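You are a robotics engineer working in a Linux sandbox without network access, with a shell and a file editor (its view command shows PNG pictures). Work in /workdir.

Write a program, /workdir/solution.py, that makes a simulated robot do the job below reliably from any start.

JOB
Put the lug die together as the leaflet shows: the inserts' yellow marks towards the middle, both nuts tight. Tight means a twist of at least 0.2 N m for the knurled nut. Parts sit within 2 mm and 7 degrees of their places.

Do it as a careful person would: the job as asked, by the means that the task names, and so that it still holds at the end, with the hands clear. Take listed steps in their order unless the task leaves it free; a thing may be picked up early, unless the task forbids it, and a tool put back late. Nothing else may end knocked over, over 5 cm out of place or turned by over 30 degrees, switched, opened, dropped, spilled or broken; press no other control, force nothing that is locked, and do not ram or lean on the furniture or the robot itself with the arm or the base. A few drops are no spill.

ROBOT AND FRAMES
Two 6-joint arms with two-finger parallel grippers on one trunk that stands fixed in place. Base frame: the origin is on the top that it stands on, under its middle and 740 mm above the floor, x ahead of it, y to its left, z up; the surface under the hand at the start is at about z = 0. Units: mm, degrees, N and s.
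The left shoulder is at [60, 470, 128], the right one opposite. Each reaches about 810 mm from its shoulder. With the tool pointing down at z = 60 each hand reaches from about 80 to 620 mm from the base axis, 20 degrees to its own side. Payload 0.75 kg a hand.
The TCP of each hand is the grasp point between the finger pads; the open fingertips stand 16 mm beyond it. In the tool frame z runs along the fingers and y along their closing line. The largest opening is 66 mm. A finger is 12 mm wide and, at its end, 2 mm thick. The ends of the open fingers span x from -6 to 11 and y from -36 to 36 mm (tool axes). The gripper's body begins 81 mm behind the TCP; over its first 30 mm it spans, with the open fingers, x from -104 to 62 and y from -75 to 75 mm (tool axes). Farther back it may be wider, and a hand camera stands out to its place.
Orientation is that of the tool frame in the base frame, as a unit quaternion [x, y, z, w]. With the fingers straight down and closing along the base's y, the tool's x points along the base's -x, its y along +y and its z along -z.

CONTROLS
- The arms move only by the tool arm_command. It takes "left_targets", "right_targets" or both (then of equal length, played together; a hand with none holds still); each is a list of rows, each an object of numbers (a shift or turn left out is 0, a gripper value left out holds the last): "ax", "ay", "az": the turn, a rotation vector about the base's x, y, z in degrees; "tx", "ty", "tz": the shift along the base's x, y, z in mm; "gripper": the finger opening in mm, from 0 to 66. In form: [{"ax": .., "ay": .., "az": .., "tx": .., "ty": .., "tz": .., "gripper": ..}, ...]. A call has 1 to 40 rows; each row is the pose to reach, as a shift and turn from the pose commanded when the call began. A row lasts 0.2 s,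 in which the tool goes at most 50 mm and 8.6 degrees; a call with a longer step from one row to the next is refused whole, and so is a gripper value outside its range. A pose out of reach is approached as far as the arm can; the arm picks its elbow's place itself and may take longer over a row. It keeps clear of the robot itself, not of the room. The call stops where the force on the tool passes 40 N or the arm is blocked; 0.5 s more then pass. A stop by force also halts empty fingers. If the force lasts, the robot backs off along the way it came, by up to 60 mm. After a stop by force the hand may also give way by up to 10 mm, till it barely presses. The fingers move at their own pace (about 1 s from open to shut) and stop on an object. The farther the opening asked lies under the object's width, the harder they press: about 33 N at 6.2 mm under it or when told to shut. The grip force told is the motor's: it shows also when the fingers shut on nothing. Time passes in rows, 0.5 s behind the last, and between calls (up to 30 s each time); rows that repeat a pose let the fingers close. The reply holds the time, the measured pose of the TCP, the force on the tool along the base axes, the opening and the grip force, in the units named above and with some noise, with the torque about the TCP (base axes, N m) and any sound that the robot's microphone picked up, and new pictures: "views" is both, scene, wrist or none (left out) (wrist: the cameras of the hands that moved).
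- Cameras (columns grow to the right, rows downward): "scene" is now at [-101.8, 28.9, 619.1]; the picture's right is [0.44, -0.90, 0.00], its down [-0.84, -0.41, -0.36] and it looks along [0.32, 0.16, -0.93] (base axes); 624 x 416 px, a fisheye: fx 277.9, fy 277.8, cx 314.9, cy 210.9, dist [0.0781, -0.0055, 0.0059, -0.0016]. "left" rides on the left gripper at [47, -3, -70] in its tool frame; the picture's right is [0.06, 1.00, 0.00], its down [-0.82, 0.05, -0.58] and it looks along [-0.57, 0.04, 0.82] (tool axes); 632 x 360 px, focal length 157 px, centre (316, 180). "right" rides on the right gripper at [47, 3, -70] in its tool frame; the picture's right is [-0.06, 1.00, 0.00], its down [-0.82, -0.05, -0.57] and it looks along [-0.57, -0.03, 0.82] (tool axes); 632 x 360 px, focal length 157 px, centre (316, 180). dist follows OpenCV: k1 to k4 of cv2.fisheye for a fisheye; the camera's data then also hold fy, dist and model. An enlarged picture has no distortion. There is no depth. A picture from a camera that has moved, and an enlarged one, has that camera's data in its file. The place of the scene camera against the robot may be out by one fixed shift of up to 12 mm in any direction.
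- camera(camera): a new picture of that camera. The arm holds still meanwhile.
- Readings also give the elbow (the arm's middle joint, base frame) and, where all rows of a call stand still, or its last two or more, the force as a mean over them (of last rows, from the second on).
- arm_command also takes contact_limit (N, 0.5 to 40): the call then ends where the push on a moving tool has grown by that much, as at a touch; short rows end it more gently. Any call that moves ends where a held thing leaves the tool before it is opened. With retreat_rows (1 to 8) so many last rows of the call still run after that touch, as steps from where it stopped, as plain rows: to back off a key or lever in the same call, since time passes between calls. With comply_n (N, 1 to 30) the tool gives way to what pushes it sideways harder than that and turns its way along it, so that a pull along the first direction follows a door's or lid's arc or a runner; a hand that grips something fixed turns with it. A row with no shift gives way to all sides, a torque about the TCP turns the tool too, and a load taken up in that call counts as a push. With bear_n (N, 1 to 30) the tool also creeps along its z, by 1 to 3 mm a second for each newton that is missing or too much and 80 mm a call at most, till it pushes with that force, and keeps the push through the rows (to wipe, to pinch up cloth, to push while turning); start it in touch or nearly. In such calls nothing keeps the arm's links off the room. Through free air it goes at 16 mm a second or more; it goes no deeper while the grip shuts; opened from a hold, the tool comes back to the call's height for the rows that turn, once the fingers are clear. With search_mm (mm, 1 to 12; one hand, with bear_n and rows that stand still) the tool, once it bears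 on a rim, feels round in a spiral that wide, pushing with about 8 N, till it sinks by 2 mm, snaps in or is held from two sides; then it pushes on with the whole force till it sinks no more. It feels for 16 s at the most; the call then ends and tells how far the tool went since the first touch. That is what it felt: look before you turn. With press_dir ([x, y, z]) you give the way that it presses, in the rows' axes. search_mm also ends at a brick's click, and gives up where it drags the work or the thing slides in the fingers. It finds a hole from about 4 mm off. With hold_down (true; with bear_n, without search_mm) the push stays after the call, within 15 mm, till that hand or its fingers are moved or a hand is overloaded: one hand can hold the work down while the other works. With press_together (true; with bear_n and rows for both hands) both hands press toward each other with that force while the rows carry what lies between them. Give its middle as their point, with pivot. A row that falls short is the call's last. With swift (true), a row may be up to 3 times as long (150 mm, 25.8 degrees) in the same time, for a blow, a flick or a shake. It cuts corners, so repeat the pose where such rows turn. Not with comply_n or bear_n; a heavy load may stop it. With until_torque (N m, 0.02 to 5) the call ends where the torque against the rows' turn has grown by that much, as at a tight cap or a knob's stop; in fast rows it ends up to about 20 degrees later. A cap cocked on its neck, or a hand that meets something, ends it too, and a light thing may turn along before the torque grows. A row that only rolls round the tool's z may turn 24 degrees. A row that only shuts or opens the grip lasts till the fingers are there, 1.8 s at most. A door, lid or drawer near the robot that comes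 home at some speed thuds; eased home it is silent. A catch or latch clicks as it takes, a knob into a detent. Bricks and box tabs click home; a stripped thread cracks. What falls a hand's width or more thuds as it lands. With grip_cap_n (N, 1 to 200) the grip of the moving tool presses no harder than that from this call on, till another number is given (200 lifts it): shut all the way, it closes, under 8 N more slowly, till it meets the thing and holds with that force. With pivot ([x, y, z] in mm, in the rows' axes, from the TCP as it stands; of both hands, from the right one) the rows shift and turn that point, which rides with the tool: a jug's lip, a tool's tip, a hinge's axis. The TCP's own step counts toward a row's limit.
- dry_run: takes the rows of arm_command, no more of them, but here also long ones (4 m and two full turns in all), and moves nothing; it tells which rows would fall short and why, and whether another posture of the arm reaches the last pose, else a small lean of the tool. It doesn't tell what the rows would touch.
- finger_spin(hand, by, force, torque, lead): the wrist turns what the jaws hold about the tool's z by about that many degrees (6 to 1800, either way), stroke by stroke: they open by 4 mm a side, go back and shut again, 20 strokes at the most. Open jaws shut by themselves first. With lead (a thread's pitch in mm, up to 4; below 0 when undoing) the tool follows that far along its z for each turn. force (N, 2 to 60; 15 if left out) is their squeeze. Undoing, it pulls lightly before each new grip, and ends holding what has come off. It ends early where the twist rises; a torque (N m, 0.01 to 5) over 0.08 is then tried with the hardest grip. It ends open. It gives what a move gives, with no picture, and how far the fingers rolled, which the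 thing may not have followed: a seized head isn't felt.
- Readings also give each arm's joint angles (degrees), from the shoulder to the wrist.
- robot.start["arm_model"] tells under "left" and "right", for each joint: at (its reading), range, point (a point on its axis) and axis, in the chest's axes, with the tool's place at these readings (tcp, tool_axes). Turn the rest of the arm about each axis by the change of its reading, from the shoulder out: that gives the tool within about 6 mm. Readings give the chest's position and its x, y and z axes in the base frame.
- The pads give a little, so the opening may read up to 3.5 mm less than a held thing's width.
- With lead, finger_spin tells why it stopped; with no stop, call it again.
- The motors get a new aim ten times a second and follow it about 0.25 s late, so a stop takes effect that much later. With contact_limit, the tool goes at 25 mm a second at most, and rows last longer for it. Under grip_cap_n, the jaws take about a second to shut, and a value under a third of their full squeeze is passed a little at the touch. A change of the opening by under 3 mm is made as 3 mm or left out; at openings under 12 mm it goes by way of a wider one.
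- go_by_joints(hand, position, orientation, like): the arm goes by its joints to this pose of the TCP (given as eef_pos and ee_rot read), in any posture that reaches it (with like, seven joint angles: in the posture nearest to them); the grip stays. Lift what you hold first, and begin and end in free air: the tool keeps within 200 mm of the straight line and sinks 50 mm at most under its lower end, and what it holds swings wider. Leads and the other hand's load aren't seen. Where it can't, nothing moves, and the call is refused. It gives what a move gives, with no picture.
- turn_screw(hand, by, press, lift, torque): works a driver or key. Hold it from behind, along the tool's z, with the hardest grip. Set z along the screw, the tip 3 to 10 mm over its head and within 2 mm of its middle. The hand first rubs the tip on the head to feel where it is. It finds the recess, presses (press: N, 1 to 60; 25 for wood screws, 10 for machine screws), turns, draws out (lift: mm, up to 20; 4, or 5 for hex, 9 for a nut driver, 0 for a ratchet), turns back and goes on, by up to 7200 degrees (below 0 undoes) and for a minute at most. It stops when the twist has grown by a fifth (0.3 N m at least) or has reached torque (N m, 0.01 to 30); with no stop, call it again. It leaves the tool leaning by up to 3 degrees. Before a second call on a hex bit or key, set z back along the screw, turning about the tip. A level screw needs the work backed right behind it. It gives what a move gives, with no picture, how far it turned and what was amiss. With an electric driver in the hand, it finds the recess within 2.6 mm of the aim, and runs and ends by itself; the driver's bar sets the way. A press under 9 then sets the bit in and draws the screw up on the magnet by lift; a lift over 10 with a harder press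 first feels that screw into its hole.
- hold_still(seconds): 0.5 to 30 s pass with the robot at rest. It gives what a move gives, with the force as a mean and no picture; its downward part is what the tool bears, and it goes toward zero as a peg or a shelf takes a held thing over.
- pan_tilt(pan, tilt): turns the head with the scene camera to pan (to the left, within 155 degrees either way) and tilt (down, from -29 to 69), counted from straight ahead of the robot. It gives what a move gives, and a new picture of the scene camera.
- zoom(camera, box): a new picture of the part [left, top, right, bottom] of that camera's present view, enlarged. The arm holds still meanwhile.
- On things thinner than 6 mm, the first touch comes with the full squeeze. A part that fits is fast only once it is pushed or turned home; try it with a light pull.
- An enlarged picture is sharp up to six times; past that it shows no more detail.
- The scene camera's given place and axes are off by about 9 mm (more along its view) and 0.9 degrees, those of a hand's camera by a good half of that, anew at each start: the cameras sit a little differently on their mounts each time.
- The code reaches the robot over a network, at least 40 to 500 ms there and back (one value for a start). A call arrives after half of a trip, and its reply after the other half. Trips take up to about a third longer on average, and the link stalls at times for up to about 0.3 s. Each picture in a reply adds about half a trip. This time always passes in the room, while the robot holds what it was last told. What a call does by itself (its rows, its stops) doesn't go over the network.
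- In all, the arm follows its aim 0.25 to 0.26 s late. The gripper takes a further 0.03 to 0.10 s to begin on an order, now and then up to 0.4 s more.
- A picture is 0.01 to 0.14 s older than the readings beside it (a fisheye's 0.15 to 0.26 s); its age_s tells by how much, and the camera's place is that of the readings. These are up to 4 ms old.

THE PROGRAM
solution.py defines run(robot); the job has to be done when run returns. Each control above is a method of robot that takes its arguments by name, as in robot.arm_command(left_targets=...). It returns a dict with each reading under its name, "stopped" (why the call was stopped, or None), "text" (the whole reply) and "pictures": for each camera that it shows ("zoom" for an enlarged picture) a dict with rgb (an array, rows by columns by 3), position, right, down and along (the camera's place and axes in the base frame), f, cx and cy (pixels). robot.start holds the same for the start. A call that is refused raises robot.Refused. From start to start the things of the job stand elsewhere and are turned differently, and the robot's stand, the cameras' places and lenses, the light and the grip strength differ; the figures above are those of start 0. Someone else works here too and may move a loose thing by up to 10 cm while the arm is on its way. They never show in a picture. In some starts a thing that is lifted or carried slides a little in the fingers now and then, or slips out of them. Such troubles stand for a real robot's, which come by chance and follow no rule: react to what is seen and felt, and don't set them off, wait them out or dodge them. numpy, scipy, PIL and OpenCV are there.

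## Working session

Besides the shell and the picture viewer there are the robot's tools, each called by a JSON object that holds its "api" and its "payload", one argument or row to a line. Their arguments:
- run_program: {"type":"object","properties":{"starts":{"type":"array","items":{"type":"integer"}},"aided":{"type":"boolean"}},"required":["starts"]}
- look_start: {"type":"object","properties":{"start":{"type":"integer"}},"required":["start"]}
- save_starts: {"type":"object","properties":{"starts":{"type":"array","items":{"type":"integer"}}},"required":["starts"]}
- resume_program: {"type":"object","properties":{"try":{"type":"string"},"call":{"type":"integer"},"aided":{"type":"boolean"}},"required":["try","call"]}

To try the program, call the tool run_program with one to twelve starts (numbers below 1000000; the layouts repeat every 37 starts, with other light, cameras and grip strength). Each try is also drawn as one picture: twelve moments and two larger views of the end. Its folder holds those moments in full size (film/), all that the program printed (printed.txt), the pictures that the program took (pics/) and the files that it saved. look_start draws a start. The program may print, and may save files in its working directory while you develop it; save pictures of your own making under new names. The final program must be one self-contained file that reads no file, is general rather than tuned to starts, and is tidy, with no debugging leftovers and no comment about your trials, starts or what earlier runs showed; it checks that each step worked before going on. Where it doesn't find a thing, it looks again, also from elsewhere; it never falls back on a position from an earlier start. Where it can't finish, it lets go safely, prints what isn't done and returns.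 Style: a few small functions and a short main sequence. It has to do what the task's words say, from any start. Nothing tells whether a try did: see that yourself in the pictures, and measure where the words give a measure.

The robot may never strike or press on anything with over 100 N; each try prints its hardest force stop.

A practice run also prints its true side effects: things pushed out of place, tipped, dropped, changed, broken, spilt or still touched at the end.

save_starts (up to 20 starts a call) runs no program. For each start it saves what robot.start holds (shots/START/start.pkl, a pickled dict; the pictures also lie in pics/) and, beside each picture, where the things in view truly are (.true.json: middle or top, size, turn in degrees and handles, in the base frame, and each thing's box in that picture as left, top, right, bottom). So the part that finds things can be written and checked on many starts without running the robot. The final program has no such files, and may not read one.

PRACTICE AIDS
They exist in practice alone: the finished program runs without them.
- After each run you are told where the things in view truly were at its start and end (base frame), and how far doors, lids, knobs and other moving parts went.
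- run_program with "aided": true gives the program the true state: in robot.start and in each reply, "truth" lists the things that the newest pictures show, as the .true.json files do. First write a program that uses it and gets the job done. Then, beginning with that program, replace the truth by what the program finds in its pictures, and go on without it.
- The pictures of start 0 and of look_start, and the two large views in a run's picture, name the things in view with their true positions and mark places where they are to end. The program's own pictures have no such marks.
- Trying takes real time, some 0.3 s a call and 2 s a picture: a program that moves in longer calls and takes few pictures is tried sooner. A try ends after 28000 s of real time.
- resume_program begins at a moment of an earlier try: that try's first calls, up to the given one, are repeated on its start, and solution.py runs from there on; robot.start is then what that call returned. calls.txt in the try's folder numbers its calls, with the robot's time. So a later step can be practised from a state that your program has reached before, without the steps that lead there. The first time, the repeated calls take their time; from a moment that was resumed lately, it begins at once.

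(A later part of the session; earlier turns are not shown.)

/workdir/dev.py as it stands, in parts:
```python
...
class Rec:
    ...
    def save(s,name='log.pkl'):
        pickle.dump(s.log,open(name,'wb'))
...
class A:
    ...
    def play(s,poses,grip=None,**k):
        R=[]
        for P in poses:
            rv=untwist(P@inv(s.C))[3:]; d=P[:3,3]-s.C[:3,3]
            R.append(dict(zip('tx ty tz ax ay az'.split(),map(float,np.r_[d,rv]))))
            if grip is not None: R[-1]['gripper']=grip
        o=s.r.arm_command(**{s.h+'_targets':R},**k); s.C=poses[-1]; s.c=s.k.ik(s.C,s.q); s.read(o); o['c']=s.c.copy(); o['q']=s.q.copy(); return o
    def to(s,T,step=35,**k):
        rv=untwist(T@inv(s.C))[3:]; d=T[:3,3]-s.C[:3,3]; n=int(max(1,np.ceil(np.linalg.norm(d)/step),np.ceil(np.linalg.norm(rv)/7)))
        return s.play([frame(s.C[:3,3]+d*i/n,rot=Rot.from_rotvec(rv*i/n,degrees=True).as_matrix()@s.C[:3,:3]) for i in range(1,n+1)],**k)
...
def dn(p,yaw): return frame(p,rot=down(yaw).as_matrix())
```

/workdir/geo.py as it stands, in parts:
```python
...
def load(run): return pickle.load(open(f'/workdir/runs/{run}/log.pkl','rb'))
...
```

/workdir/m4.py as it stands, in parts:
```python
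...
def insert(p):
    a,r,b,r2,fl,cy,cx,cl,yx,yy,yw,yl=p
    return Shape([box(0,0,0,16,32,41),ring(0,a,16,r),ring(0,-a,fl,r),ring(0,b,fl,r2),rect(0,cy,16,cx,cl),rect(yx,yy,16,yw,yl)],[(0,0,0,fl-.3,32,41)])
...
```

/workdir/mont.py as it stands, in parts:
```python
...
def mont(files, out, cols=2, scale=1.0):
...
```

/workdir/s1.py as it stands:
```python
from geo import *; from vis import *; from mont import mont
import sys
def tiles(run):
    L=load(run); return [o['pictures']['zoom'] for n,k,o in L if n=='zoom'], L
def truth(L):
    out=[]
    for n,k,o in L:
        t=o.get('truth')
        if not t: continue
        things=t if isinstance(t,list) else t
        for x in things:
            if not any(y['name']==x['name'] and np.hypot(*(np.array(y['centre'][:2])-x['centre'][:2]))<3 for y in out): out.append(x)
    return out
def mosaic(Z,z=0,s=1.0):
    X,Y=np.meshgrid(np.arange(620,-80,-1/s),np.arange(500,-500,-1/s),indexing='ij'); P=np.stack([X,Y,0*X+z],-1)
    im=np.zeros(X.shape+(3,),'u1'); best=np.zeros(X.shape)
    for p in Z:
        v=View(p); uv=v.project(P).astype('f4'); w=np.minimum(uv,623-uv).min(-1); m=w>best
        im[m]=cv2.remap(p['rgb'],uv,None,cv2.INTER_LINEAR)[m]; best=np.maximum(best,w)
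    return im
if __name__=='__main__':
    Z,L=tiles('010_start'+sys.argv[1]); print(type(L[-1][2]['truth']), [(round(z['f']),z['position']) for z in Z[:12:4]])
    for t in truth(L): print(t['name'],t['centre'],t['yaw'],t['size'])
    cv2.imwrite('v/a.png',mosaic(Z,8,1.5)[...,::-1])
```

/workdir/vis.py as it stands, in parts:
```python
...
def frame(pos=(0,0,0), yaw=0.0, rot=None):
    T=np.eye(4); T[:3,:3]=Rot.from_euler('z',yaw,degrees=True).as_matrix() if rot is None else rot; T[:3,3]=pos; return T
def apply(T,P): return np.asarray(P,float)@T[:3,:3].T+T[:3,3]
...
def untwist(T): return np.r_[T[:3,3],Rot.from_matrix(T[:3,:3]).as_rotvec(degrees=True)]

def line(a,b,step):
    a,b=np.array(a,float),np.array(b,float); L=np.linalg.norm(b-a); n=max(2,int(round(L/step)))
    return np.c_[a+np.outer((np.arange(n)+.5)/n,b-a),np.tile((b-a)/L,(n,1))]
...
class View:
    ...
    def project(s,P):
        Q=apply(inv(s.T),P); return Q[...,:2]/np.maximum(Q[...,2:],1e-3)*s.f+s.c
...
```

View /workdir/v/a.png

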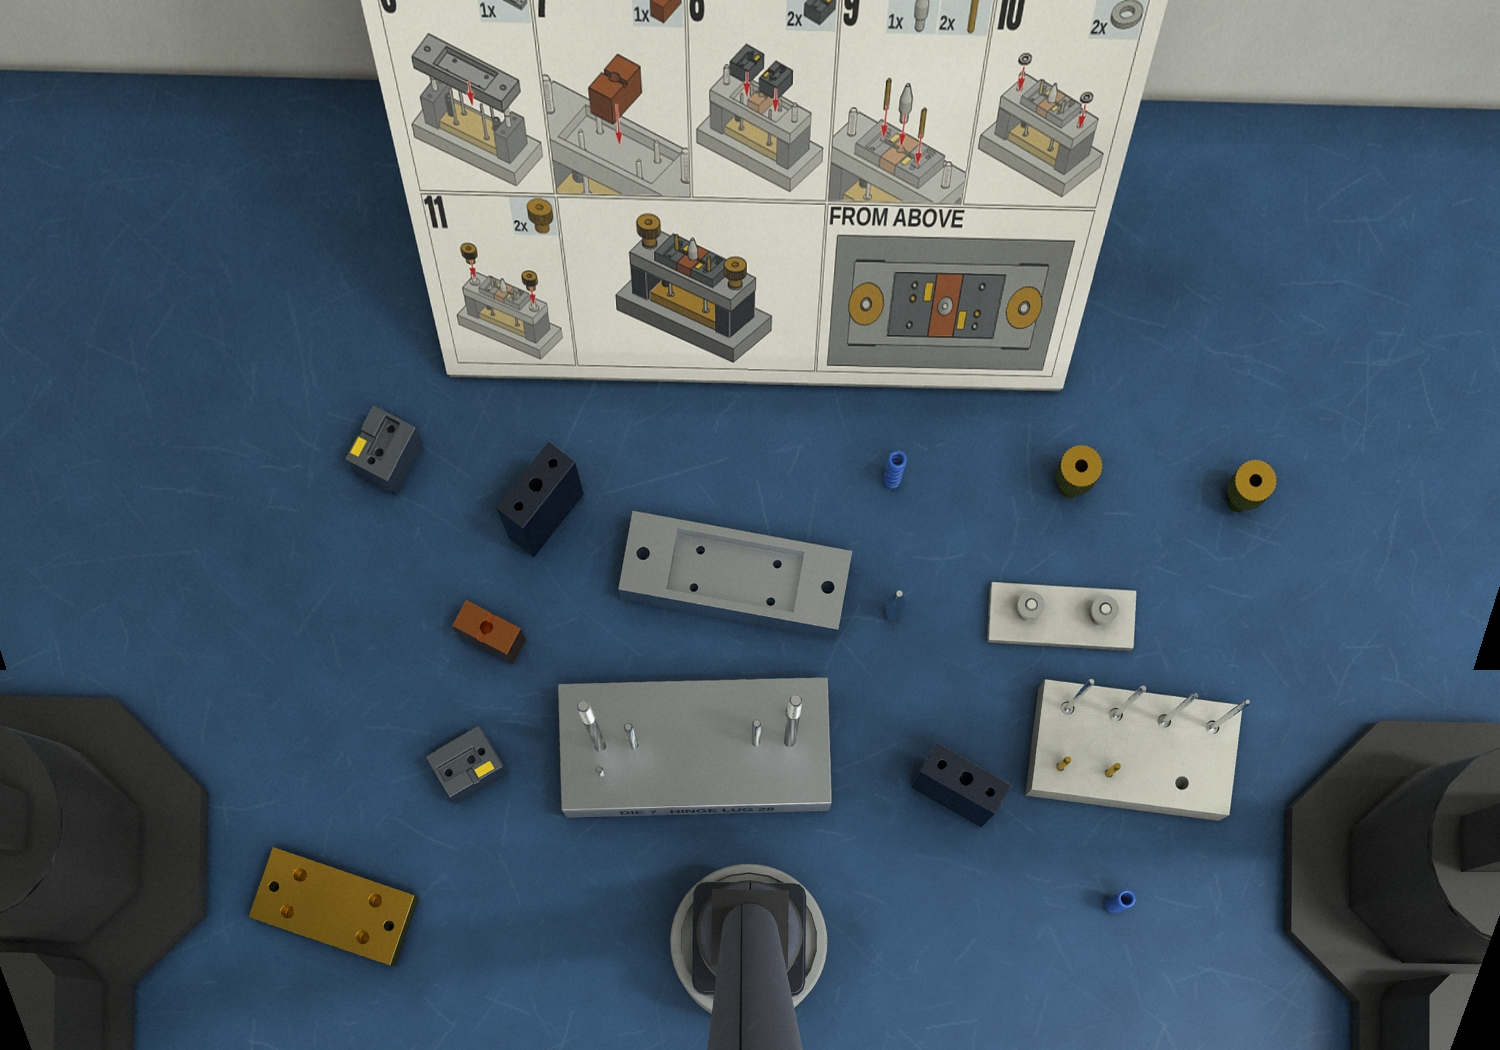

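```bash
cd /workdir && cat > s2.py <<'E'
from s1 import *
ims=[]
for s in (4,5,7,8,9,10,12,15,17,19):
    Z,L=tiles(f'010_start{s}'); ims.append(mosaic(Z,8,1.0)[...,::-1])
mont(ims[:6],'v/a.png',2,.9); mont(ims[6:],'v/b.png',2,.9)
E
python3 s2.py
```

```text
(no output)
```

View /workdir/v/a.png

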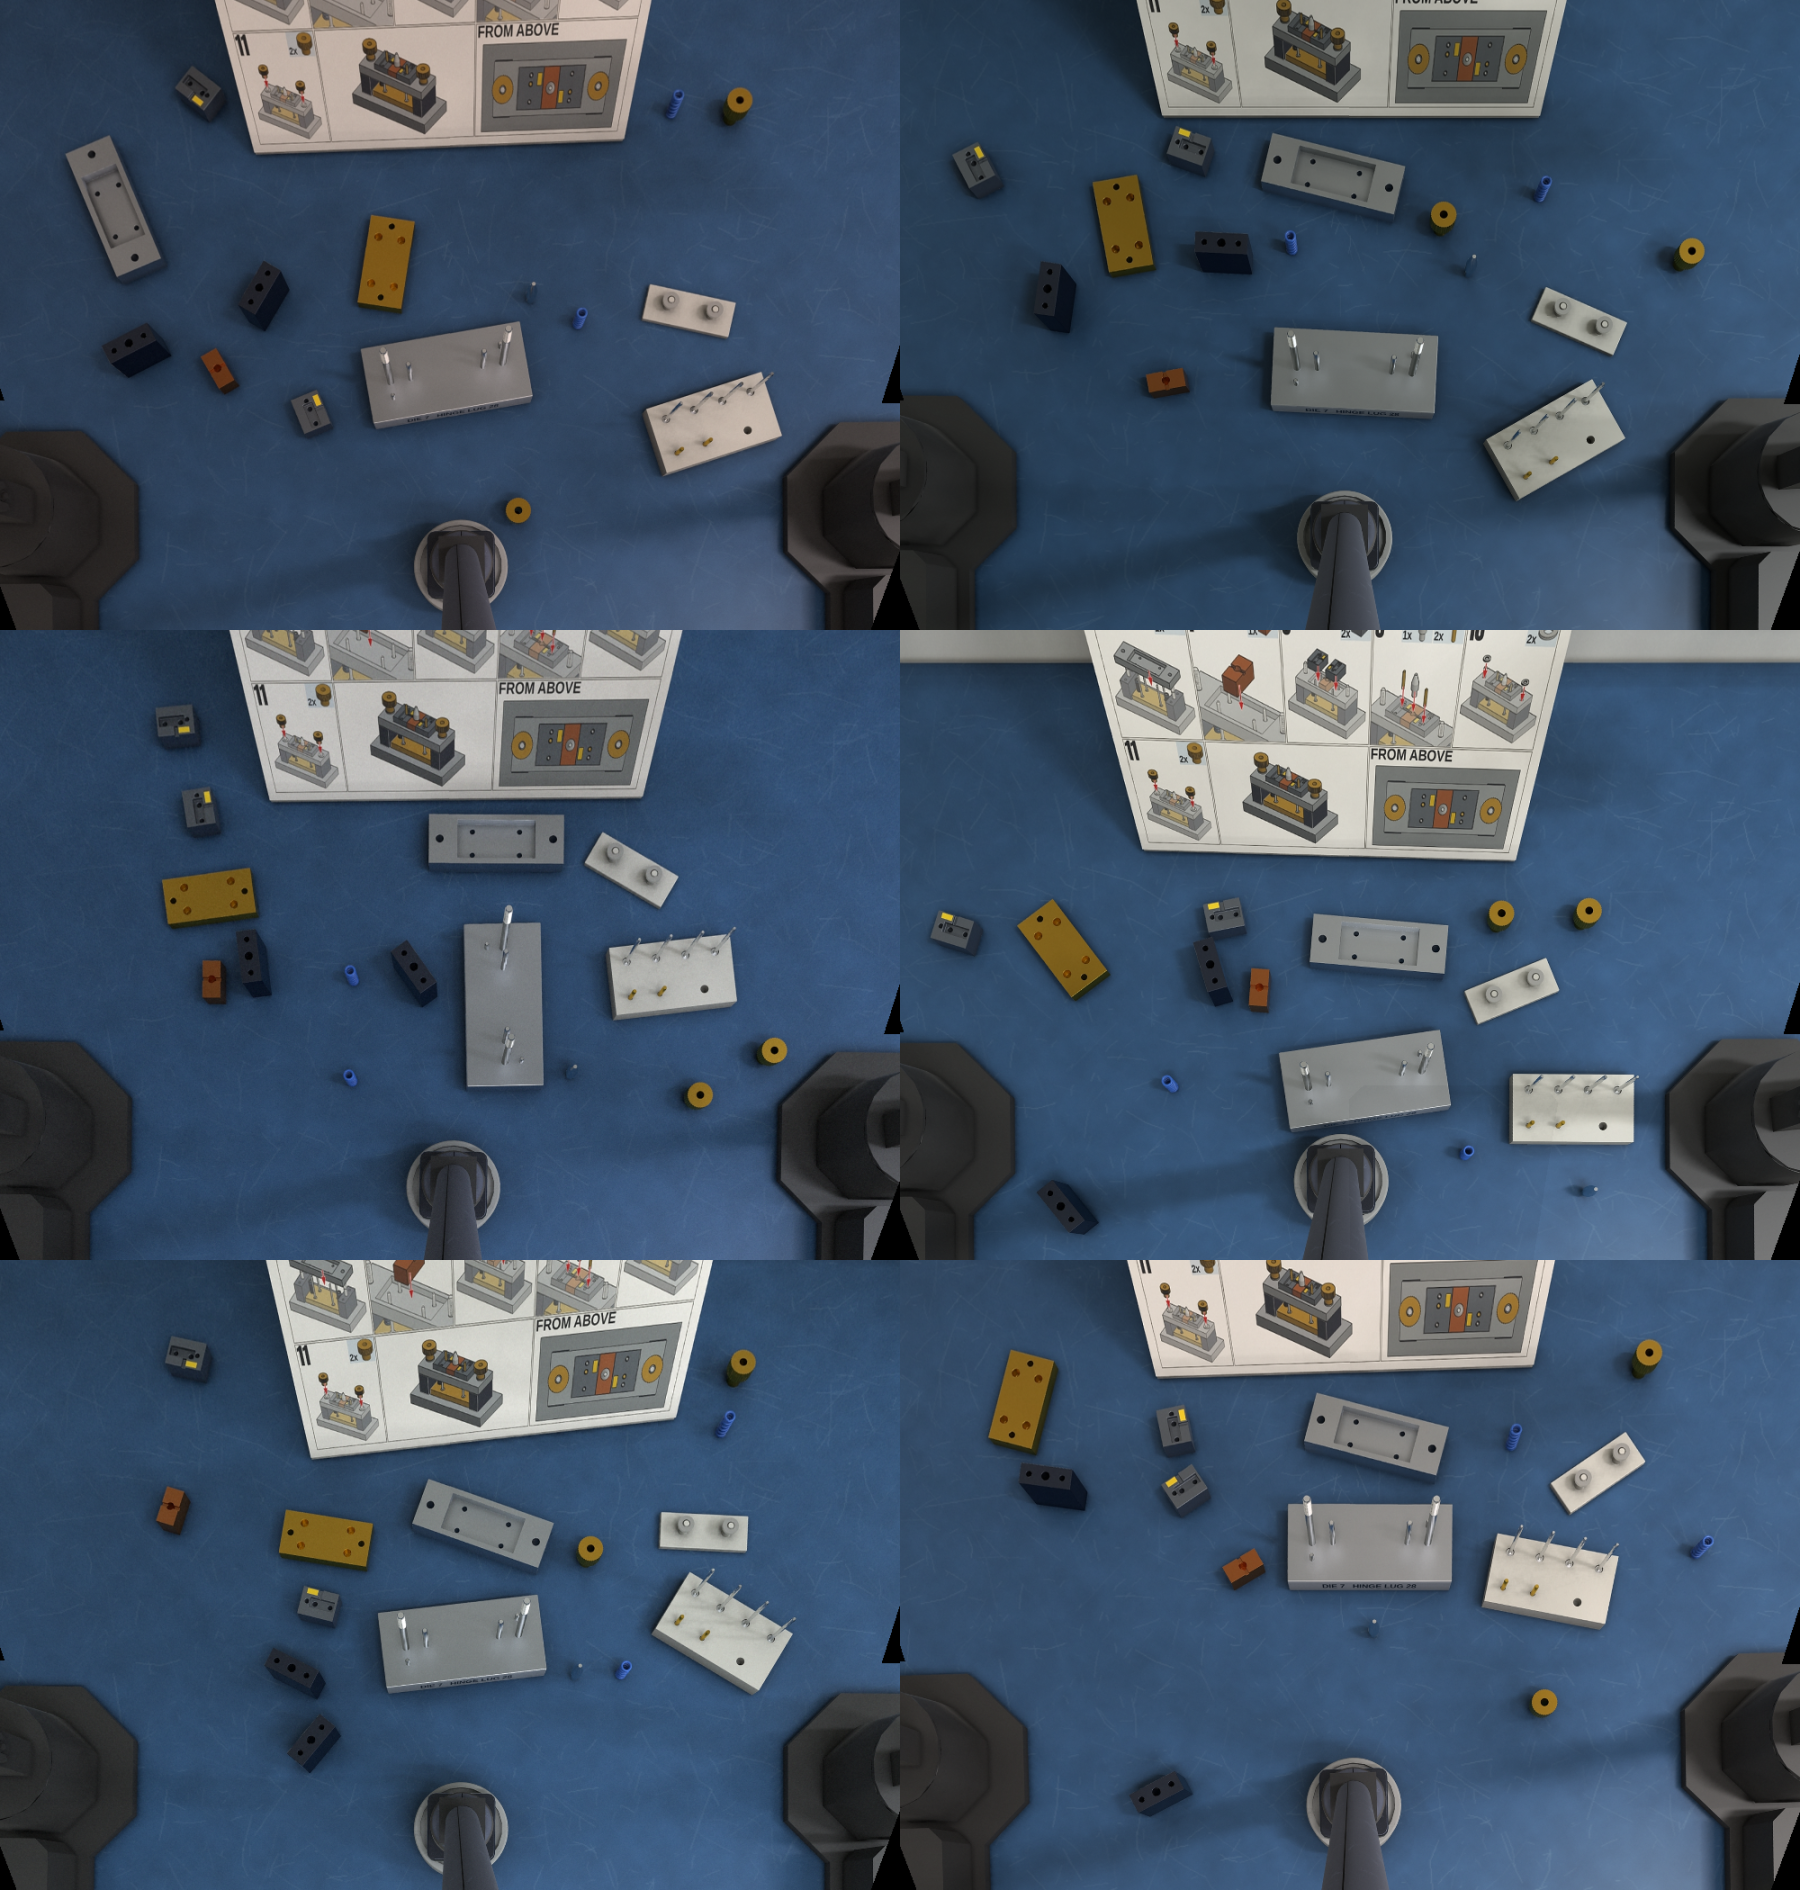

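View /workdir/v/b.png

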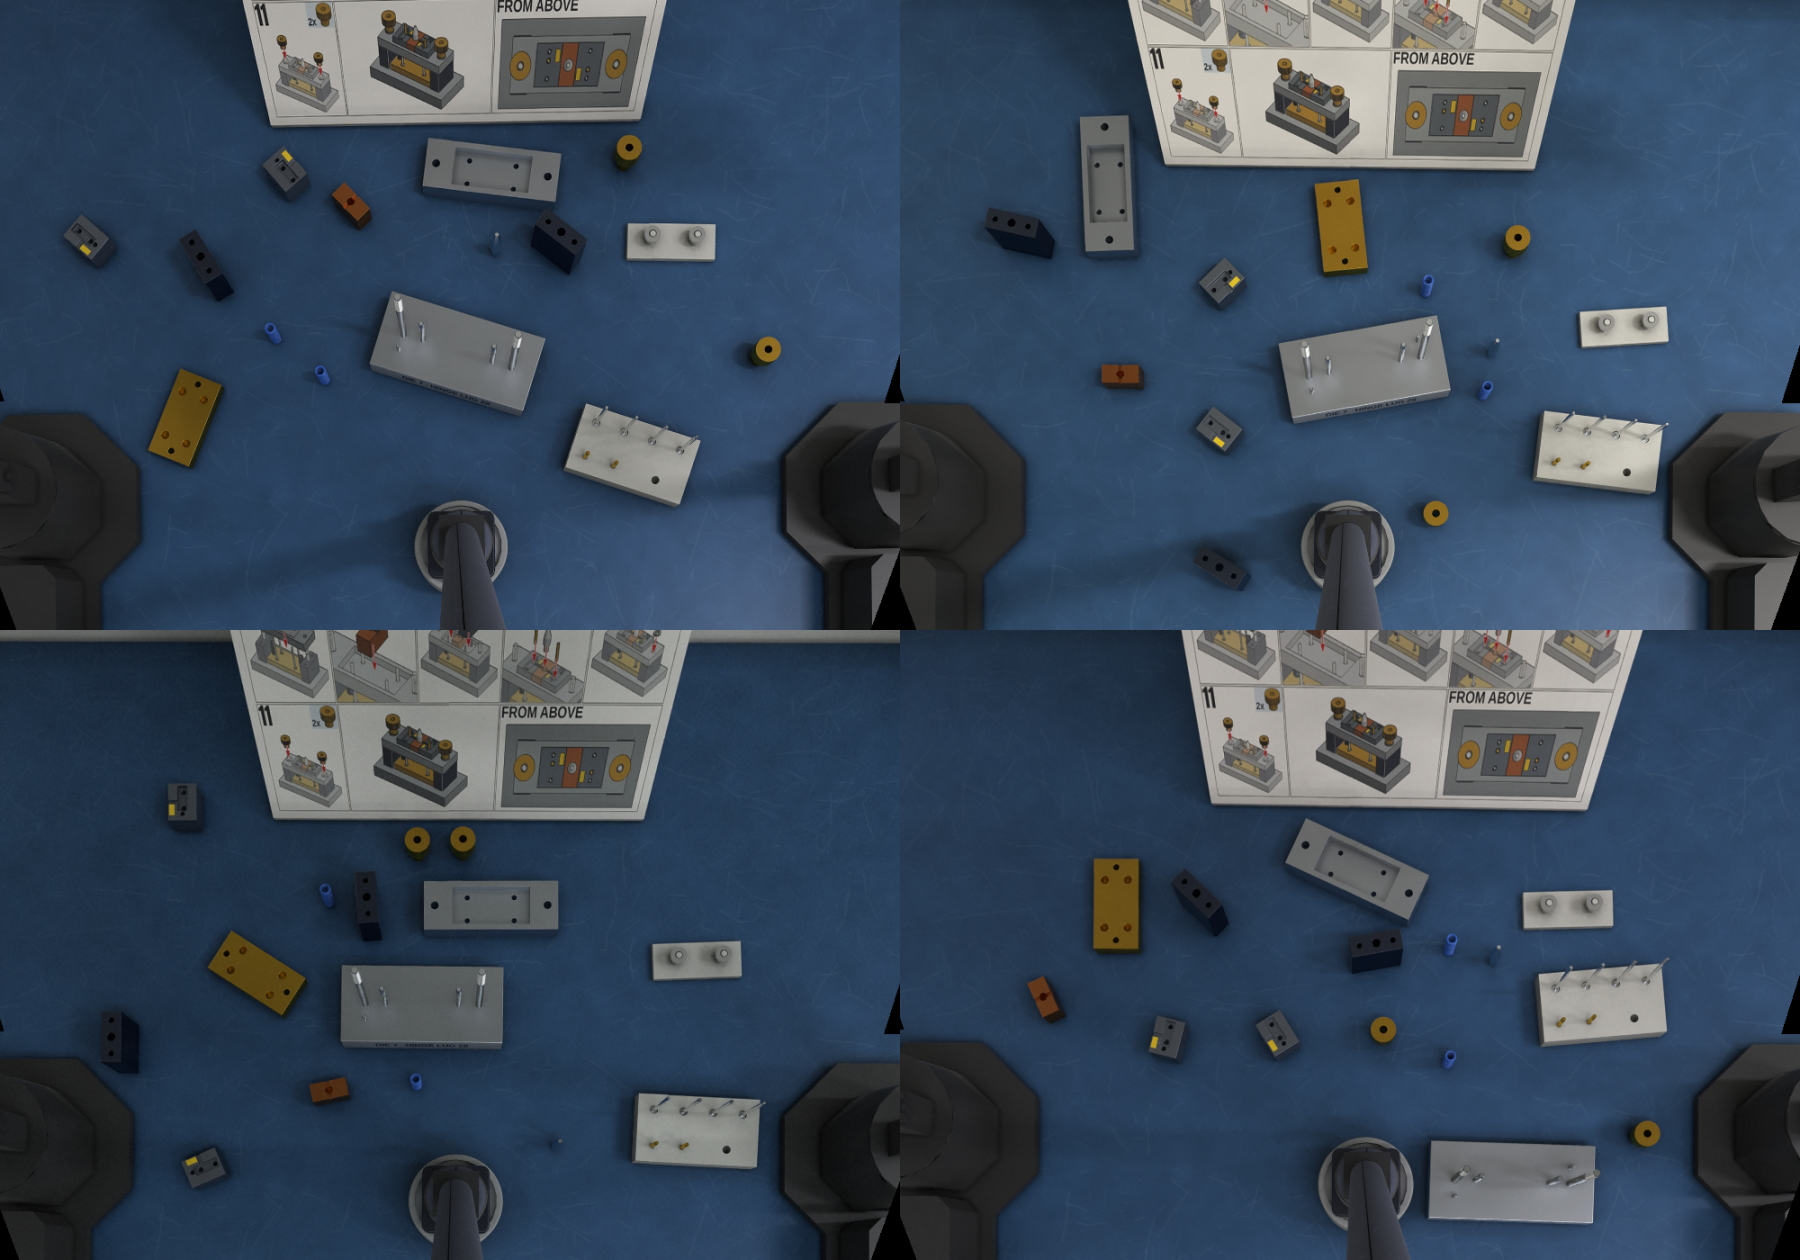

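```bash
cd /workdir && cat > t1.py <<'E'
from geo import *; from kin import *
L=load('006_start0'); st=L[0][2]
for h in ('left','right'):
    m=st['arm_model'][h]
    for k in m: print(h,k,np.array(m[k]).round(2).tolist())
print([k for k in st])
T,q=rd(st,'right'); p=st['pictures']['right']; print({k:v for k,v in p.items() if k!='rgb'}); print(inv(T)@View(p).T)
for i,(n,a,o) in enumerate(L):
    if n=='zoom' and a['camera']=='right':
        z=o['pictures']['zoom']; T,q=rd(L[i-1][2],'right'); print(a,{k:v for k,v in z.items() if k in('f','cx','cy')},z['rgb'].shape,untwist(inv(T)@View(z).T),[k for k in o]); 
        if i>12: break
print(L[1][2]['text'])
E
python3 t1.py | cut -c1-600 | head -50; sed -n 1,12p runs/010_start3/calls.txt
```

```text
left at [0.13, -3.86, 0.0, 99.13, -0.14, 85.36, 0.14]
left range [[-175.0, 175.0], [-104.0, 70.0], [0.0, 0.0], [2.0, 178.0], [-175.0, 175.0], [-105.0, 126.0], [-175.0, 175.0]]
left point [[60.0, 470.0, -48.0], [60.0, 470.0, 0.0], [60.0, 470.0, 0.0], [99.2, 469.9, 303.4], [298.4, 469.5, 285.0], [397.9, 469.3, 275.8], [396.8, 469.5, 171.1]]
left axis [[0.0, 0.0, -1.0], [0.0, 1.0, 0.0], [0.0, 0.0, 0.0], [0.0, 1.0, 0.0], [-1.0, 0.0, 0.09], [0.0, 1.0, 0.0], [0.01, -0.0, 1.0]]
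1 2.8 s arm_command
2 5.1 s arm_command
3 6.5 s pan_tilt
4 6.8 s zoom
5 7.1 s zoom
6 7.3 s zoom
7 7.6 s zoom
8 7.9 s zoom
9 8.1 s zoom
10 8.4 s zoom
11 8.7 s zoom
12 8.9 s zoomTraceback (most recent call last):
  File "/workdir/t1.py", line 5, in <module>
    for k in m: print(h,k,np.array(m[k]).round(2).tolist())
                          ~~~~~~~~~~~~~~~~~~~~^^^
numpy._core._exceptions._UFuncOutputCastingError: Cannot cast ufunc 'multiply' output from dtype('float64') to dtype('bool') with casting rule 'same_kind'
```

```bash
cd /workdir && sed -i 's/np.array(m\[k\]).round(2).tolist()/m[k]/; s/for h in (.left.,.right.)/for h in ("right",)/' t1.py && python3 t1.py | cut -c1-700 | head -50
```

```text
right at [29.41, -16.9, 0.0, 86.96, 0.09, 110.44, 29.24]
right range [[-175.0, 175.0], [-104.0, 70.0], [0.0, 0.0], [2.0, 178.0], [-175.0, 175.0], [-105.0, 126.0], [-175.0, 175.0]]
right point [[60.0, -470.0, -48.0], [60.0, -470.0, 0.0], [60.0, -470.0, 0.0], [33.6, -484.9, 304.4], [197.4, -392.5, 372.6], [279.3, -346.4, 406.7], [278.4, -346.7, 302.0]]
right axis [[0.0, 0.0, 1.0], [-0.4911, 0.8711, 0.0], [0.0, 0.0, 0.0], [-0.4911, 0.8711, 0.0], [0.8188, 0.4616, 0.3412], [-0.4916, 0.8708, 0.0015], [-0.0083, -0.003, -1.0]]
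right slides [False, False, False, False, False, False, False]
right tcp [277.7, -347.0, 207.0]
right tool_axes [[-1.0, -0.0027, 0.0075], [-0.0027, 1.0, -0.003], [-0.0075, -0.003, -1.0]]
['stopped', 'text', 'time_s', 'left_eef_pos', 'left_ee_rot', 'left_wrist_force', 'left_torque', 'left_finger_gap', 'left_gripper_force', 'left_joint angles', 'left_elbow', 'right_eef_pos', 'right_ee_rot', 'right_wrist_force', 'right_torque', 'right_finger_gap', 'right_gripper_force', 'right_joint angles', 'right_elbow', 'chest position', 'chest axes', 'head pan, tilt', 'truth', 'pictures', 'arm_model']
{'position': array([ 230.9, -343.6,  404.3]), 'right': array([ 0.06,  1.  , -0.  ]), 'down': array([ 0.82, -0.05,  0.57]), 'along': array([ 0.57, -0.04, -0.82]), 'f': 156.9, 'cx': 316.0, 'cy': 180.0, 'age_s': 0.04}
[[ -0.06  -0.82  -0.57  47.11]
 [  1.    -0.05  -0.03   3.12]
 [ -0.    -0.57   0.82 -68.93]
 [  0.     0.     0.     1.  ]]
{'camera': 'right', 'box': [216, 115, 416, 229]} {'f': 495.6, 'cx': 316.0, 'cy': 205.3} (360, 632, 3) [ 47.18   3.28 -69.   -26.84 -28.46  90.27] ['stopped', 'text', '3.16 times; it has an f, cx and cy of its own', 'truth', 'pictures', 'real']
time_s: 1.6
left_eef_pos: [304.5, 400.4, 258.9]
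left_ee_rot: [0.0, 1.0, 0.003, -0.001]
left_wrist_force: [7.9, -1.4, 3.2]
left_torque: [0.02, -0.31, -0.03]
left_finger_gap: 65.9
left_gripper_force: 0.1
left_joint angles: [16.1, -19.5, 0.0, 104.1, -0.2, 95.5, 16.0]
left_elbow: [18.2, 481.9, 430.8]
right_eef_pos: [277.6, -346.9, 335.1]
right_ee_rot: [-0.002, 1.0, -0.002, -0.003]
right_wrist_force: [-1.0, 0.1, -1.5]
right_torque: [0.06, -0.13, 0.0]
right_finger_gap: 65.9
right_gripper_force: 0.1
right_joint angles: [29.4, -16.9, 0.0, 87.0, 0.1, 110.5, 29.2]
right_elbow: [33.9, -485.1, 432.1]
left joints allow a turn about the tool's z of: [190.0, -150.0]
chest position: [-0.1, -0.2, 127.9]
chest axes: [[1.0, 0.0, 0.0], [0.0, 1.0, 0.0], [0.0, 0.0, 1.0]]
head pan, tilt: [26.4, 68.8]
```

```bash
cd /workdir && cat > t2.py <<'E'
import json,numpy as np
for s in range(20):
    th=json.load(open(f'shots/{s}/pics/000_scene.true.json'))['things']
    for h in ('left','right'):
        th+=json.load(open(f'shots/{s}/pics/000_{h}.true.json'))['things']
    b=[t for t in th if t['name']=='die base']
    if not b: print(s,'no base'); continue
    b=b[0]; c=np.array(b['centre'][:2]); a=np.radians(b['yaw']); u=np.array([np.cos(a),np.sin(a)])
    d=lambda p,sg:int(np.hypot(*(p-(60,sg*470))))
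    far=[(t['name'][:8],min(d(np.array(t['centre'][:2]),1),d(np.array(t['centre'][:2]),-1))) for t in th if min(d(np.array(t['centre'][:2]),1),d(np.array(t['centre'][:2]),-1))>545]
    print(s,c,b['yaw'],'L',sorted(d(c+k*u,1) for k in (-63,0,63)),'R',sorted(d(c+k*u,-1) for k in (-63,0,63)),set(far))
E
python3 t2.py
```

```text
0 [222. -64.] 106.0 L [495, 558, 621] R [389, 437, 488] set()
1 [283.  34.] -87.0 L [432, 489, 547] R [495, 551, 607] set()
2 [229. -40.] -90.0 L [477, 537, 597] R [404, 462, 521] set()
3 [135.  37.] -87.0 L [376, 439, 502] R [450, 512, 574] set()
4 [220.  13.] -81.0 L [422, 484, 546] R [453, 508, 565] set()
5 [188. -11.] 87.0 L [438, 497, 558] R [415, 476, 538] {('holder p', 572)}
6 [231. -34.] -108.0 L [483, 532, 583] R [405, 468, 531] {('holder p', 590)}
7 [206. -53.] 2.0 L [531, 542, 561] R [423, 441, 468] set()
8 [117. -27.] -82.0 L [437, 500, 563] R [386, 446, 507] set()
9 [214.   0.] -83.0 L [432, 494, 556] R [438, 494, 552] set()
10 [290. -24.] -92.0 L [489, 544, 601] R [445, 501, 559] {('holder p', 559)}
11 [244.  35.] -98.0 L [419, 472, 527] R [476, 537, 599] set()
12 [223.   1.] -108.0 L [447, 496, 548] R [435, 498, 561] {('die leaf', 704), ('holder p', 565)}
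13 [232. -27.] -79.0 L [463, 525, 588] R [423, 475, 529] set()
14 [256.   0.] -90.0 L [451, 509, 567] R [451, 509, 567] {('die leaf', 687)}
15 [206. -17.] -79.0 L [445, 508, 571] R [421, 475, 531] {('ejector ', 553), ('die leaf', 668)}
16 [256.   0.] -90.0 L [451, 509, 567] R [451, 509, 567] {('holder p', 580)}
17 [222.  39.] -90.0 L [402, 460, 519] R [474, 534, 594] {('die leaf', 668), ('knurled ', 577)}
18 [217.  16.] -80.0 L [418, 480, 542] R [456, 510, 567] {('runner b', 591)}
19 [   8. -160.] -92.0 L [569, 632, 695] R [252, 314, 376] set()
```

```bash
cd /workdir && cat > solution.py <<'E'
import sys, os
sys.path.insert(0,'/workdir')
from dev import *
def fish(p,P):
    q=np.c_[p['right'],p['down'],p['along']].T@(np.array(P)-p['position']); r=np.hypot(q[0],q[1]); t=np.arctan2(r,q[2])
    t*=1+sum(k*t**(2*i+2) for i,k in enumerate(p['dist'])); return np.array([p['cx'],p['cy']])+p['f']*t*q[:2]/r
def run(robot):
    r=Rec(robot)
    p=r.pan_tilt(pan=0,tilt=50)['pictures']['scene']
    a=A(r,'right')
    eye=np.array(p['position']); c=np.array([300,0,260.]); d=(c-eye)/np.linalg.norm(c-eye)
    z=np.array([0,1.,0]); n=np.cross(z,d); n/=np.linalg.norm(n)
    for x in (n,d):
        x=x*np.sign(1); R=np.c_[x,np.cross(z,x),z]
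        if x is n and x[2]<0: R=np.c_[-x,np.cross(z,-x),z]
        if x is d: R=np.c_[-x,np.cross(z,-x),z]
        T=frame(c+z*70,rot=Rot.from_matrix(R).as_matrix())
        for g in (66,10):
            o=a.to(T,grip=g); o=a.play([T]*5,grip=g); print(o['stopped'],a.q)
            u,v=fish(p,c); r.zoom(camera='scene',box=[int(u-70),int(v-70),int(u+70),int(v+70)])
    for y in (0,90,180,270):
        for x in (60,80,100,120,140):
            T=dn((x,-20,60),y-90)
            rv=untwist(T@inv(a.C))[3:]; dd=T[:3,3]-a.C[:3,3]
            o=r.dry_run(right_targets=[dict(zip('tx ty tz ax ay az'.split(),map(float,np.r_[dd,rv])))]); print(x,y-90,o['text'][:330].replace('\n',' '))
    r.save()
E
```

```text
(no output)
```

{"api": "run_program", "payload": {
  "starts": [3]
}}

```text
start 3: the program ran to its end; ended at 23 s after 33 calls; force stops 0; side effects: none; picture: runs/011_start3/film.png
truly, at the start (base frame, mm): die base middle [135.0, 37.0, 43.0], turned -87.0 degrees; spacer rail middle [296.0, 142.0, 17.0], turned -127.0 degrees; spacer rail middle [110.0, -140.0, 17.0], turned -29.0 degrees; ejector plate middle [25.0, 280.0, 5.0], turned -108.0 degrees; ejector pin middle [165.0, -213.0, 32.0], turned -96.0 degrees; ejector pin middle [161.0, -245.0, 32.0], turned -96.0 degrees; ejector pin middle [158.0, -278.0, 32.0], turned -96.0 degrees; ejector pin middle [154.0, -311.0, 32.0], turned -96.0 degrees; return spring middle [326.0, -95.0, 12.0], turned 0.0 degrees; return spring middle [35.0, -250.0, 12.0], turned 177.0 degrees; holder plate middle [254.0, 12.0, 7.0], turned -99.0 degrees; runner block middle [212.0, 178.0, 8.0], turned -27.0 degrees; cavity insert middle [333.0, 250.0, 8.0], turned 63.0 degrees; cavity insert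 middle [121.0, 191.0, 8.0], turned -149.0 degrees; sprue cone middle [232.0, -96.0, 15.0], turned 171.0 degrees; washer middle [234.0, -187.0, 15.0], turned -92.0 degrees
truly, at the end (base frame, mm): die base middle [135.0, 37.0, 43.0], turned -87.0 degrees; spacer rail middle [296.0, 142.0, 17.0], turned -127.0 degrees; spacer rail middle [110.0, -140.0, 17.0], turned -29.0 degrees; ejector plate middle [25.0, 280.0, 5.0], turned -108.0 degrees; return spring middle [326.0, -95.0, 12.0], turned 0.0 degrees; return spring middle [35.0, -250.0, 12.0], turned 177.0 degrees; holder plate middle [254.0, 12.0, 7.0], turned -99.0 degrees; runner block middle [212.0, 178.0, 8.0], turned -27.0 degrees; cavity insert middle [333.0, 250.0, 8.0], turned 63.0 degrees; cavity insert middle [121.0, 191.0, 8.0], turned -149.0 degrees; knurled nut middle [317.0, -335.0, 11.0], turned 11.0 degrees; knurled nut middle [324.0, -218.0, 11.0], turned 116.0 degrees; die leaflet middle [485.0, 0.0, 133.0], turned -90.0 degrees; washer rest middle [233.0, -212.0, 8.0], turned -92.0 degrees; pin stand middle [140.0, -260.0, 7.0], turned -96.0 degrees
-90 right hand would fall short: row 1 (row 1: joint 6 at its end (1 is at the shoulder); short by 186.0 mm and 96.0 degrees; another posture of the arm reaches the last pose)
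140 -90 right hand would fall short: row 1 (row 1: joint 6 at its end (1 is at the shoulder); short by 177.0 mm and 97.0 degrees; another posture of the arm reaches the last pose)
60 0 right hand would fall short: row 1 (row 1: joint 6 at its end (1 is at the shoulder); short by 296.0 mm and 134.0 degrees; no clear posture reaches the last pose from here; it does with the tool turned by [-11.0, 11.0, 0.0] degrees about the base axes)
80 0 right hand would fall short: row 1 (row 1: joint 6 at its end (1 is at the shoulder); short by 278.0 mm and 131.0 degrees; another posture of the arm reaches the last pose)
100 0 right hand would fall short: row 1 (row 1: joint 6 at its end (1 is at the shoulder); short by 266.0 mm and 131.0 degrees; another posture of the arm reaches the last pose)
120 0 right hand would fall short: row 1 (row 1: joint 6 at its end (1 is at the shoulder); short by 249.0 mm and 129.0 degrees; another posture of the arm reaches the last pose)
140 0 right hand would fall short: row 1 (row 1: joint 6 at its end (1 is at the shoulder); short by 238.0 mm and 128.0 degrees; another posture of the arm reaches the last pose)
60 90 right hand would fall short: row 1 (row 1: the arm would meet the robot's body; short by 25.0 mm and 7.0 degrees; no clear posture reaches the last pose from here; it does with the tool turned by [0.0, 15.0, 0.0] degrees about the base axes)
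80 90 every row is in reach
100 90 every row is in reach
120 90 every row is in reach
140 90 every row is in reach
60 180 right hand would fall short: row 1 (row 1: the arm would meet the robot's body; short by 35.0 mm and 10.0 degrees; no clear posture reaches the last pose from here; it does with the tool turned by [15.0, 0.0, 0.0] degrees about the base axes)
80 180 right hand would fall short: row 1 (row 1: the arm would meet the robot's body; short by 19.0 mm and 6.0 degrees; no clear posture reaches the last pose from here; it does with the tool turned by [15.0, 0.0, 0.0] degrees about the base axes)
100 180 right hand would fall short: row 1 (row 1: the arm would meet the robot's body; short by 4.0 mm and 1.0 degrees; no clear posture reaches the last pose from here; it does with the tool turned by [15.0, 0.0, 0.0] degrees about the base axes)
120 180 every row is in reach
140 180 every row is in reach
```

```bash
cd /workdir && head -8 runs/011_start3/printed.txt | cut -c1-250; cat > t3.py <<'E'
from geo import *; from kin import *; from mont import mont
L=load('011_start3'); ims=[]
for i,(n,a,o) in enumerate(L):
    if n=='zoom':
        T,q=rd(L[i-1][2],'right'); v=View(o['pictures']['zoom']); k=len(ims)
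        Z,U=np.meshgrid(np.arange(-240,40,.35),np.arange(120,-120,-.35))
        P=np.stack([U,0*U,Z],-1) if k<2 else np.stack([0*U,U,Z],-1)
        im=cv2.remap(v.rgb[...,::-1],v.project(apply(T,P)).astype('f4'),None,cv2.INTER_CUBIC); im=(255*(im/255.)**.5).astype('u1')
        for z in range(-240,40,20): cv2.line(im,(int((z+240)/.35),0),(int((z+240)/.35),8),(0,0,255)); cv2.putText(im,str(z),(int((z+240)/.35),20),0,.4,(0,0,255))
        for u in range(-120,120,20): cv2.line(im,(790,int((120-u)/.35)),(800,int((120-u)/.35)),(0,0,255)); cv2.putText(im,str(u),(755,int((120-u)/.35)),0,.4,(0,0,255))
        ims.append(im)
mont(ims,'v/a.png',2)
E
python3 t3.py
```

```text
None [ 54.21  17.57 100.42 122.85  42.95 -84.59]
None [ 54.89  18.56 100.08 123.15  43.31 -85.02]
None [  55.64   19.95   99.8   118.54   42.89 -169.75]
None [  54.39   19.94   99.45  119.35   43.12 -171.74]
60 -90 right hand would fall short: row 1 (row 1: joint 6 at its end (1 is at the shoulder); short by 225.0 mm and 103.0 degrees; no clear posture reaches the last pose from here; it does with the tool turned by [0.0, 15.0, 0.0] degrees about the bas
80 -90 right hand would fall short: row 1 (row 1: joint 6 at its end (1 is at the shoulder); short by 209.0 mm and 99.0 degrees; no clear posture reaches the last pose from here; it does with the tool turned by [0.0, 15.0, 0.0] degrees about the base
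100 -90 right hand would fall short: row 1 (row 1: joint 6 at its end (1 is at the shoulder); short by 199.0 mm and 99.0 degrees; another posture of the arm reaches the last pose)
120 -90 right hand would fall short: row 1 (row 1: joint 6 at its end (1 is at the shoulder); short by 186.0 mm and 96.0 degrees; another posture of the arm reaches the last pose)
```

View /workdir/v/a.png

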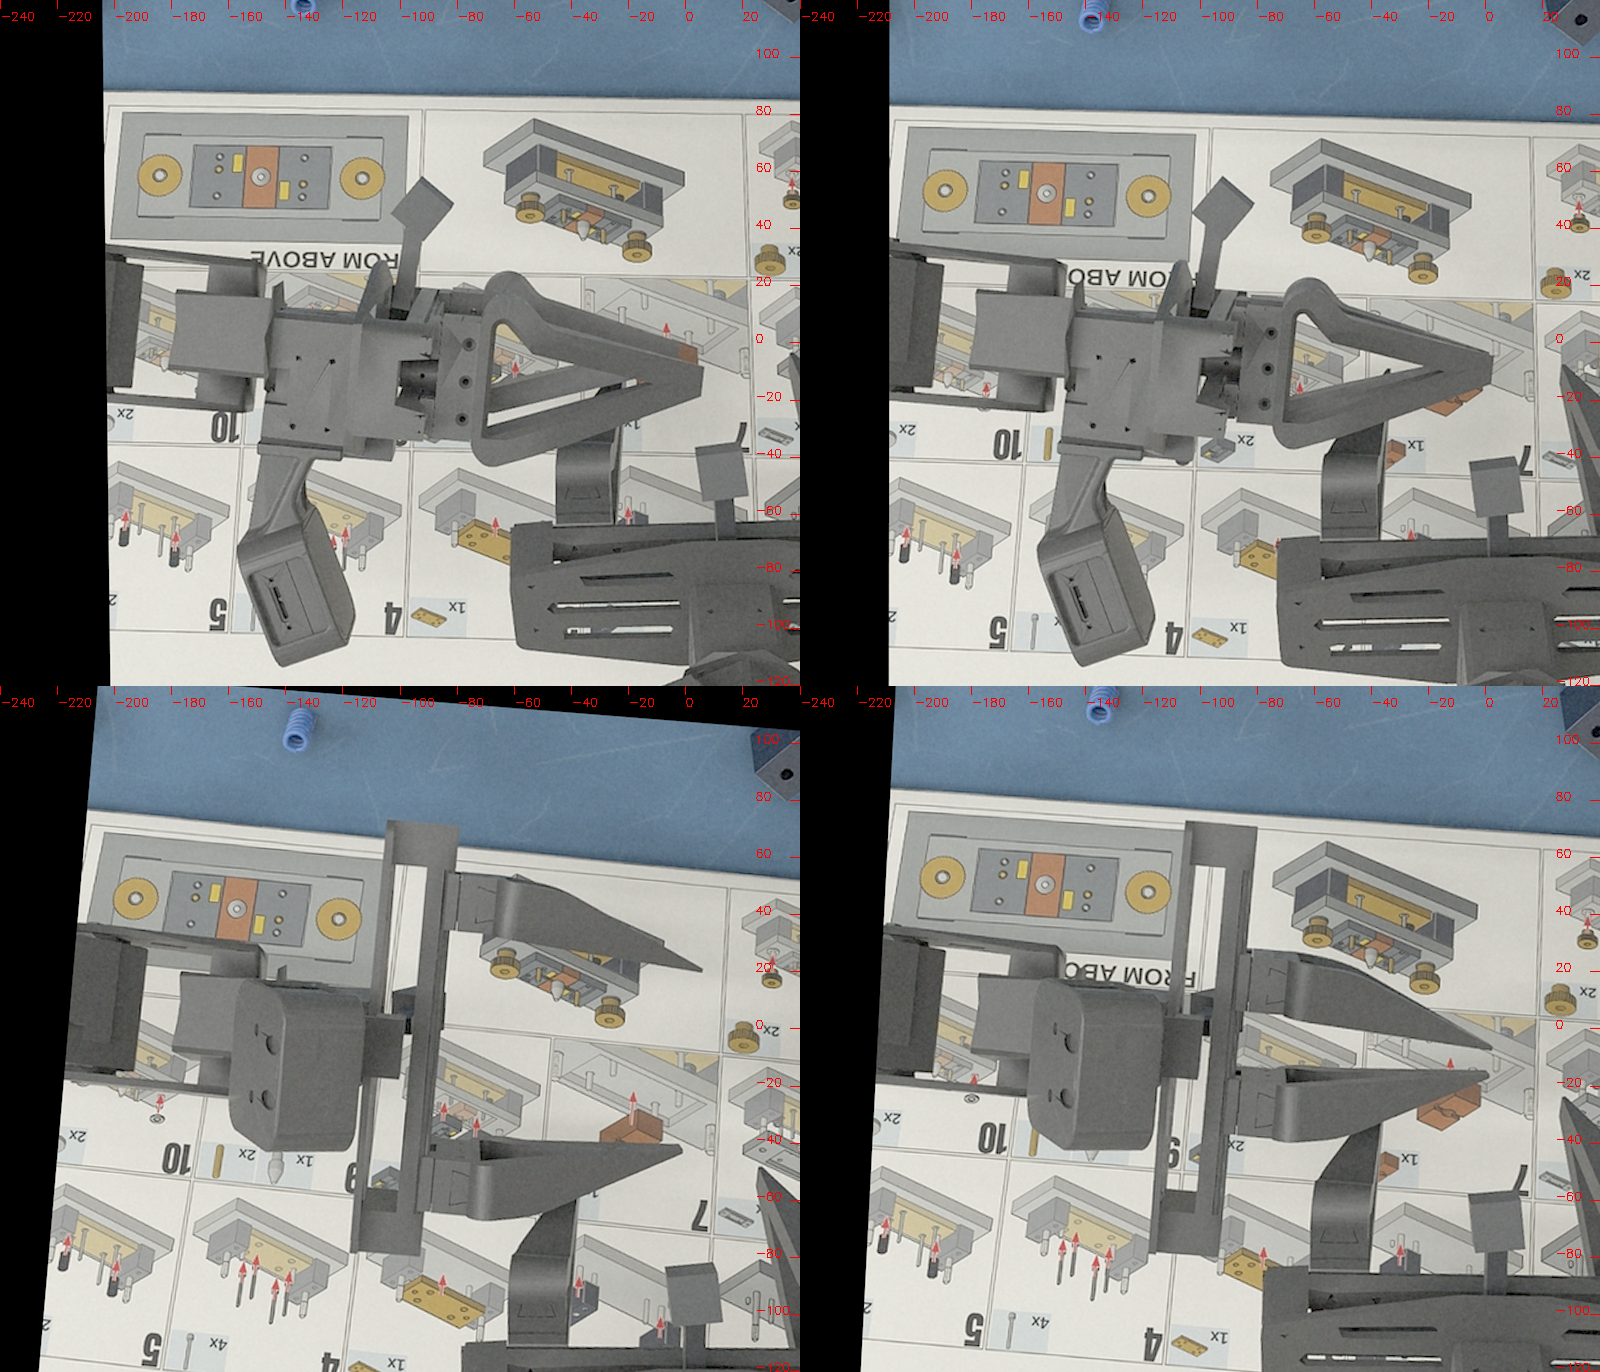

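```bash
cd /workdir
cat > s3.py <<'E'
from s1 import *
import collections
R=collections.defaultdict(list)
pts={'die base':(0,25,17),'spacer rail':(0,10,34),'ejector plate':(0,0,10),'holder plate':(52,14,14),'runner block':(0,13,16),'cavity insert':(-11,0,16),'knurled nut':(8,0,22),'pin stand':(15,-10,14),'washer rest':(0,0,4)}
from m4 import *
E
cat > s3.py <<'E'
from s1 import *
ims=[]
for s in (4,17,9,19):
    Z,L=tiles(f'010_start{s}'); m=mosaic(Z,0,1.0); l=np.log(cv2.GaussianBlur(m.astype('f4'),(0,0),.7)+8); mat=np.median(l[200:600,150:850].reshape(-1,3),0); l-=mat; print(np.exp(mat)-8)
    w=l[...,0]-l[...,2]; b=l[...,1]
    f=lambda a,lo,hi: cv2.applyColorMap(np.clip((a-lo)/(hi-lo)*255,0,255).astype('u1'),cv2.COLORMAP_TURBO)
    ims+=[f(w,-.5,1.5),f(l[...,2],-1.25,.75)]
mont(ims,'v/a.png',2,.7)
E
python3 s3.py
```

```text
[47.21 66.64 91.44]
[34.44 55.22 78.09]
[ 50.09  77.51 107.37]
[41.14 62.66 88.56]
```

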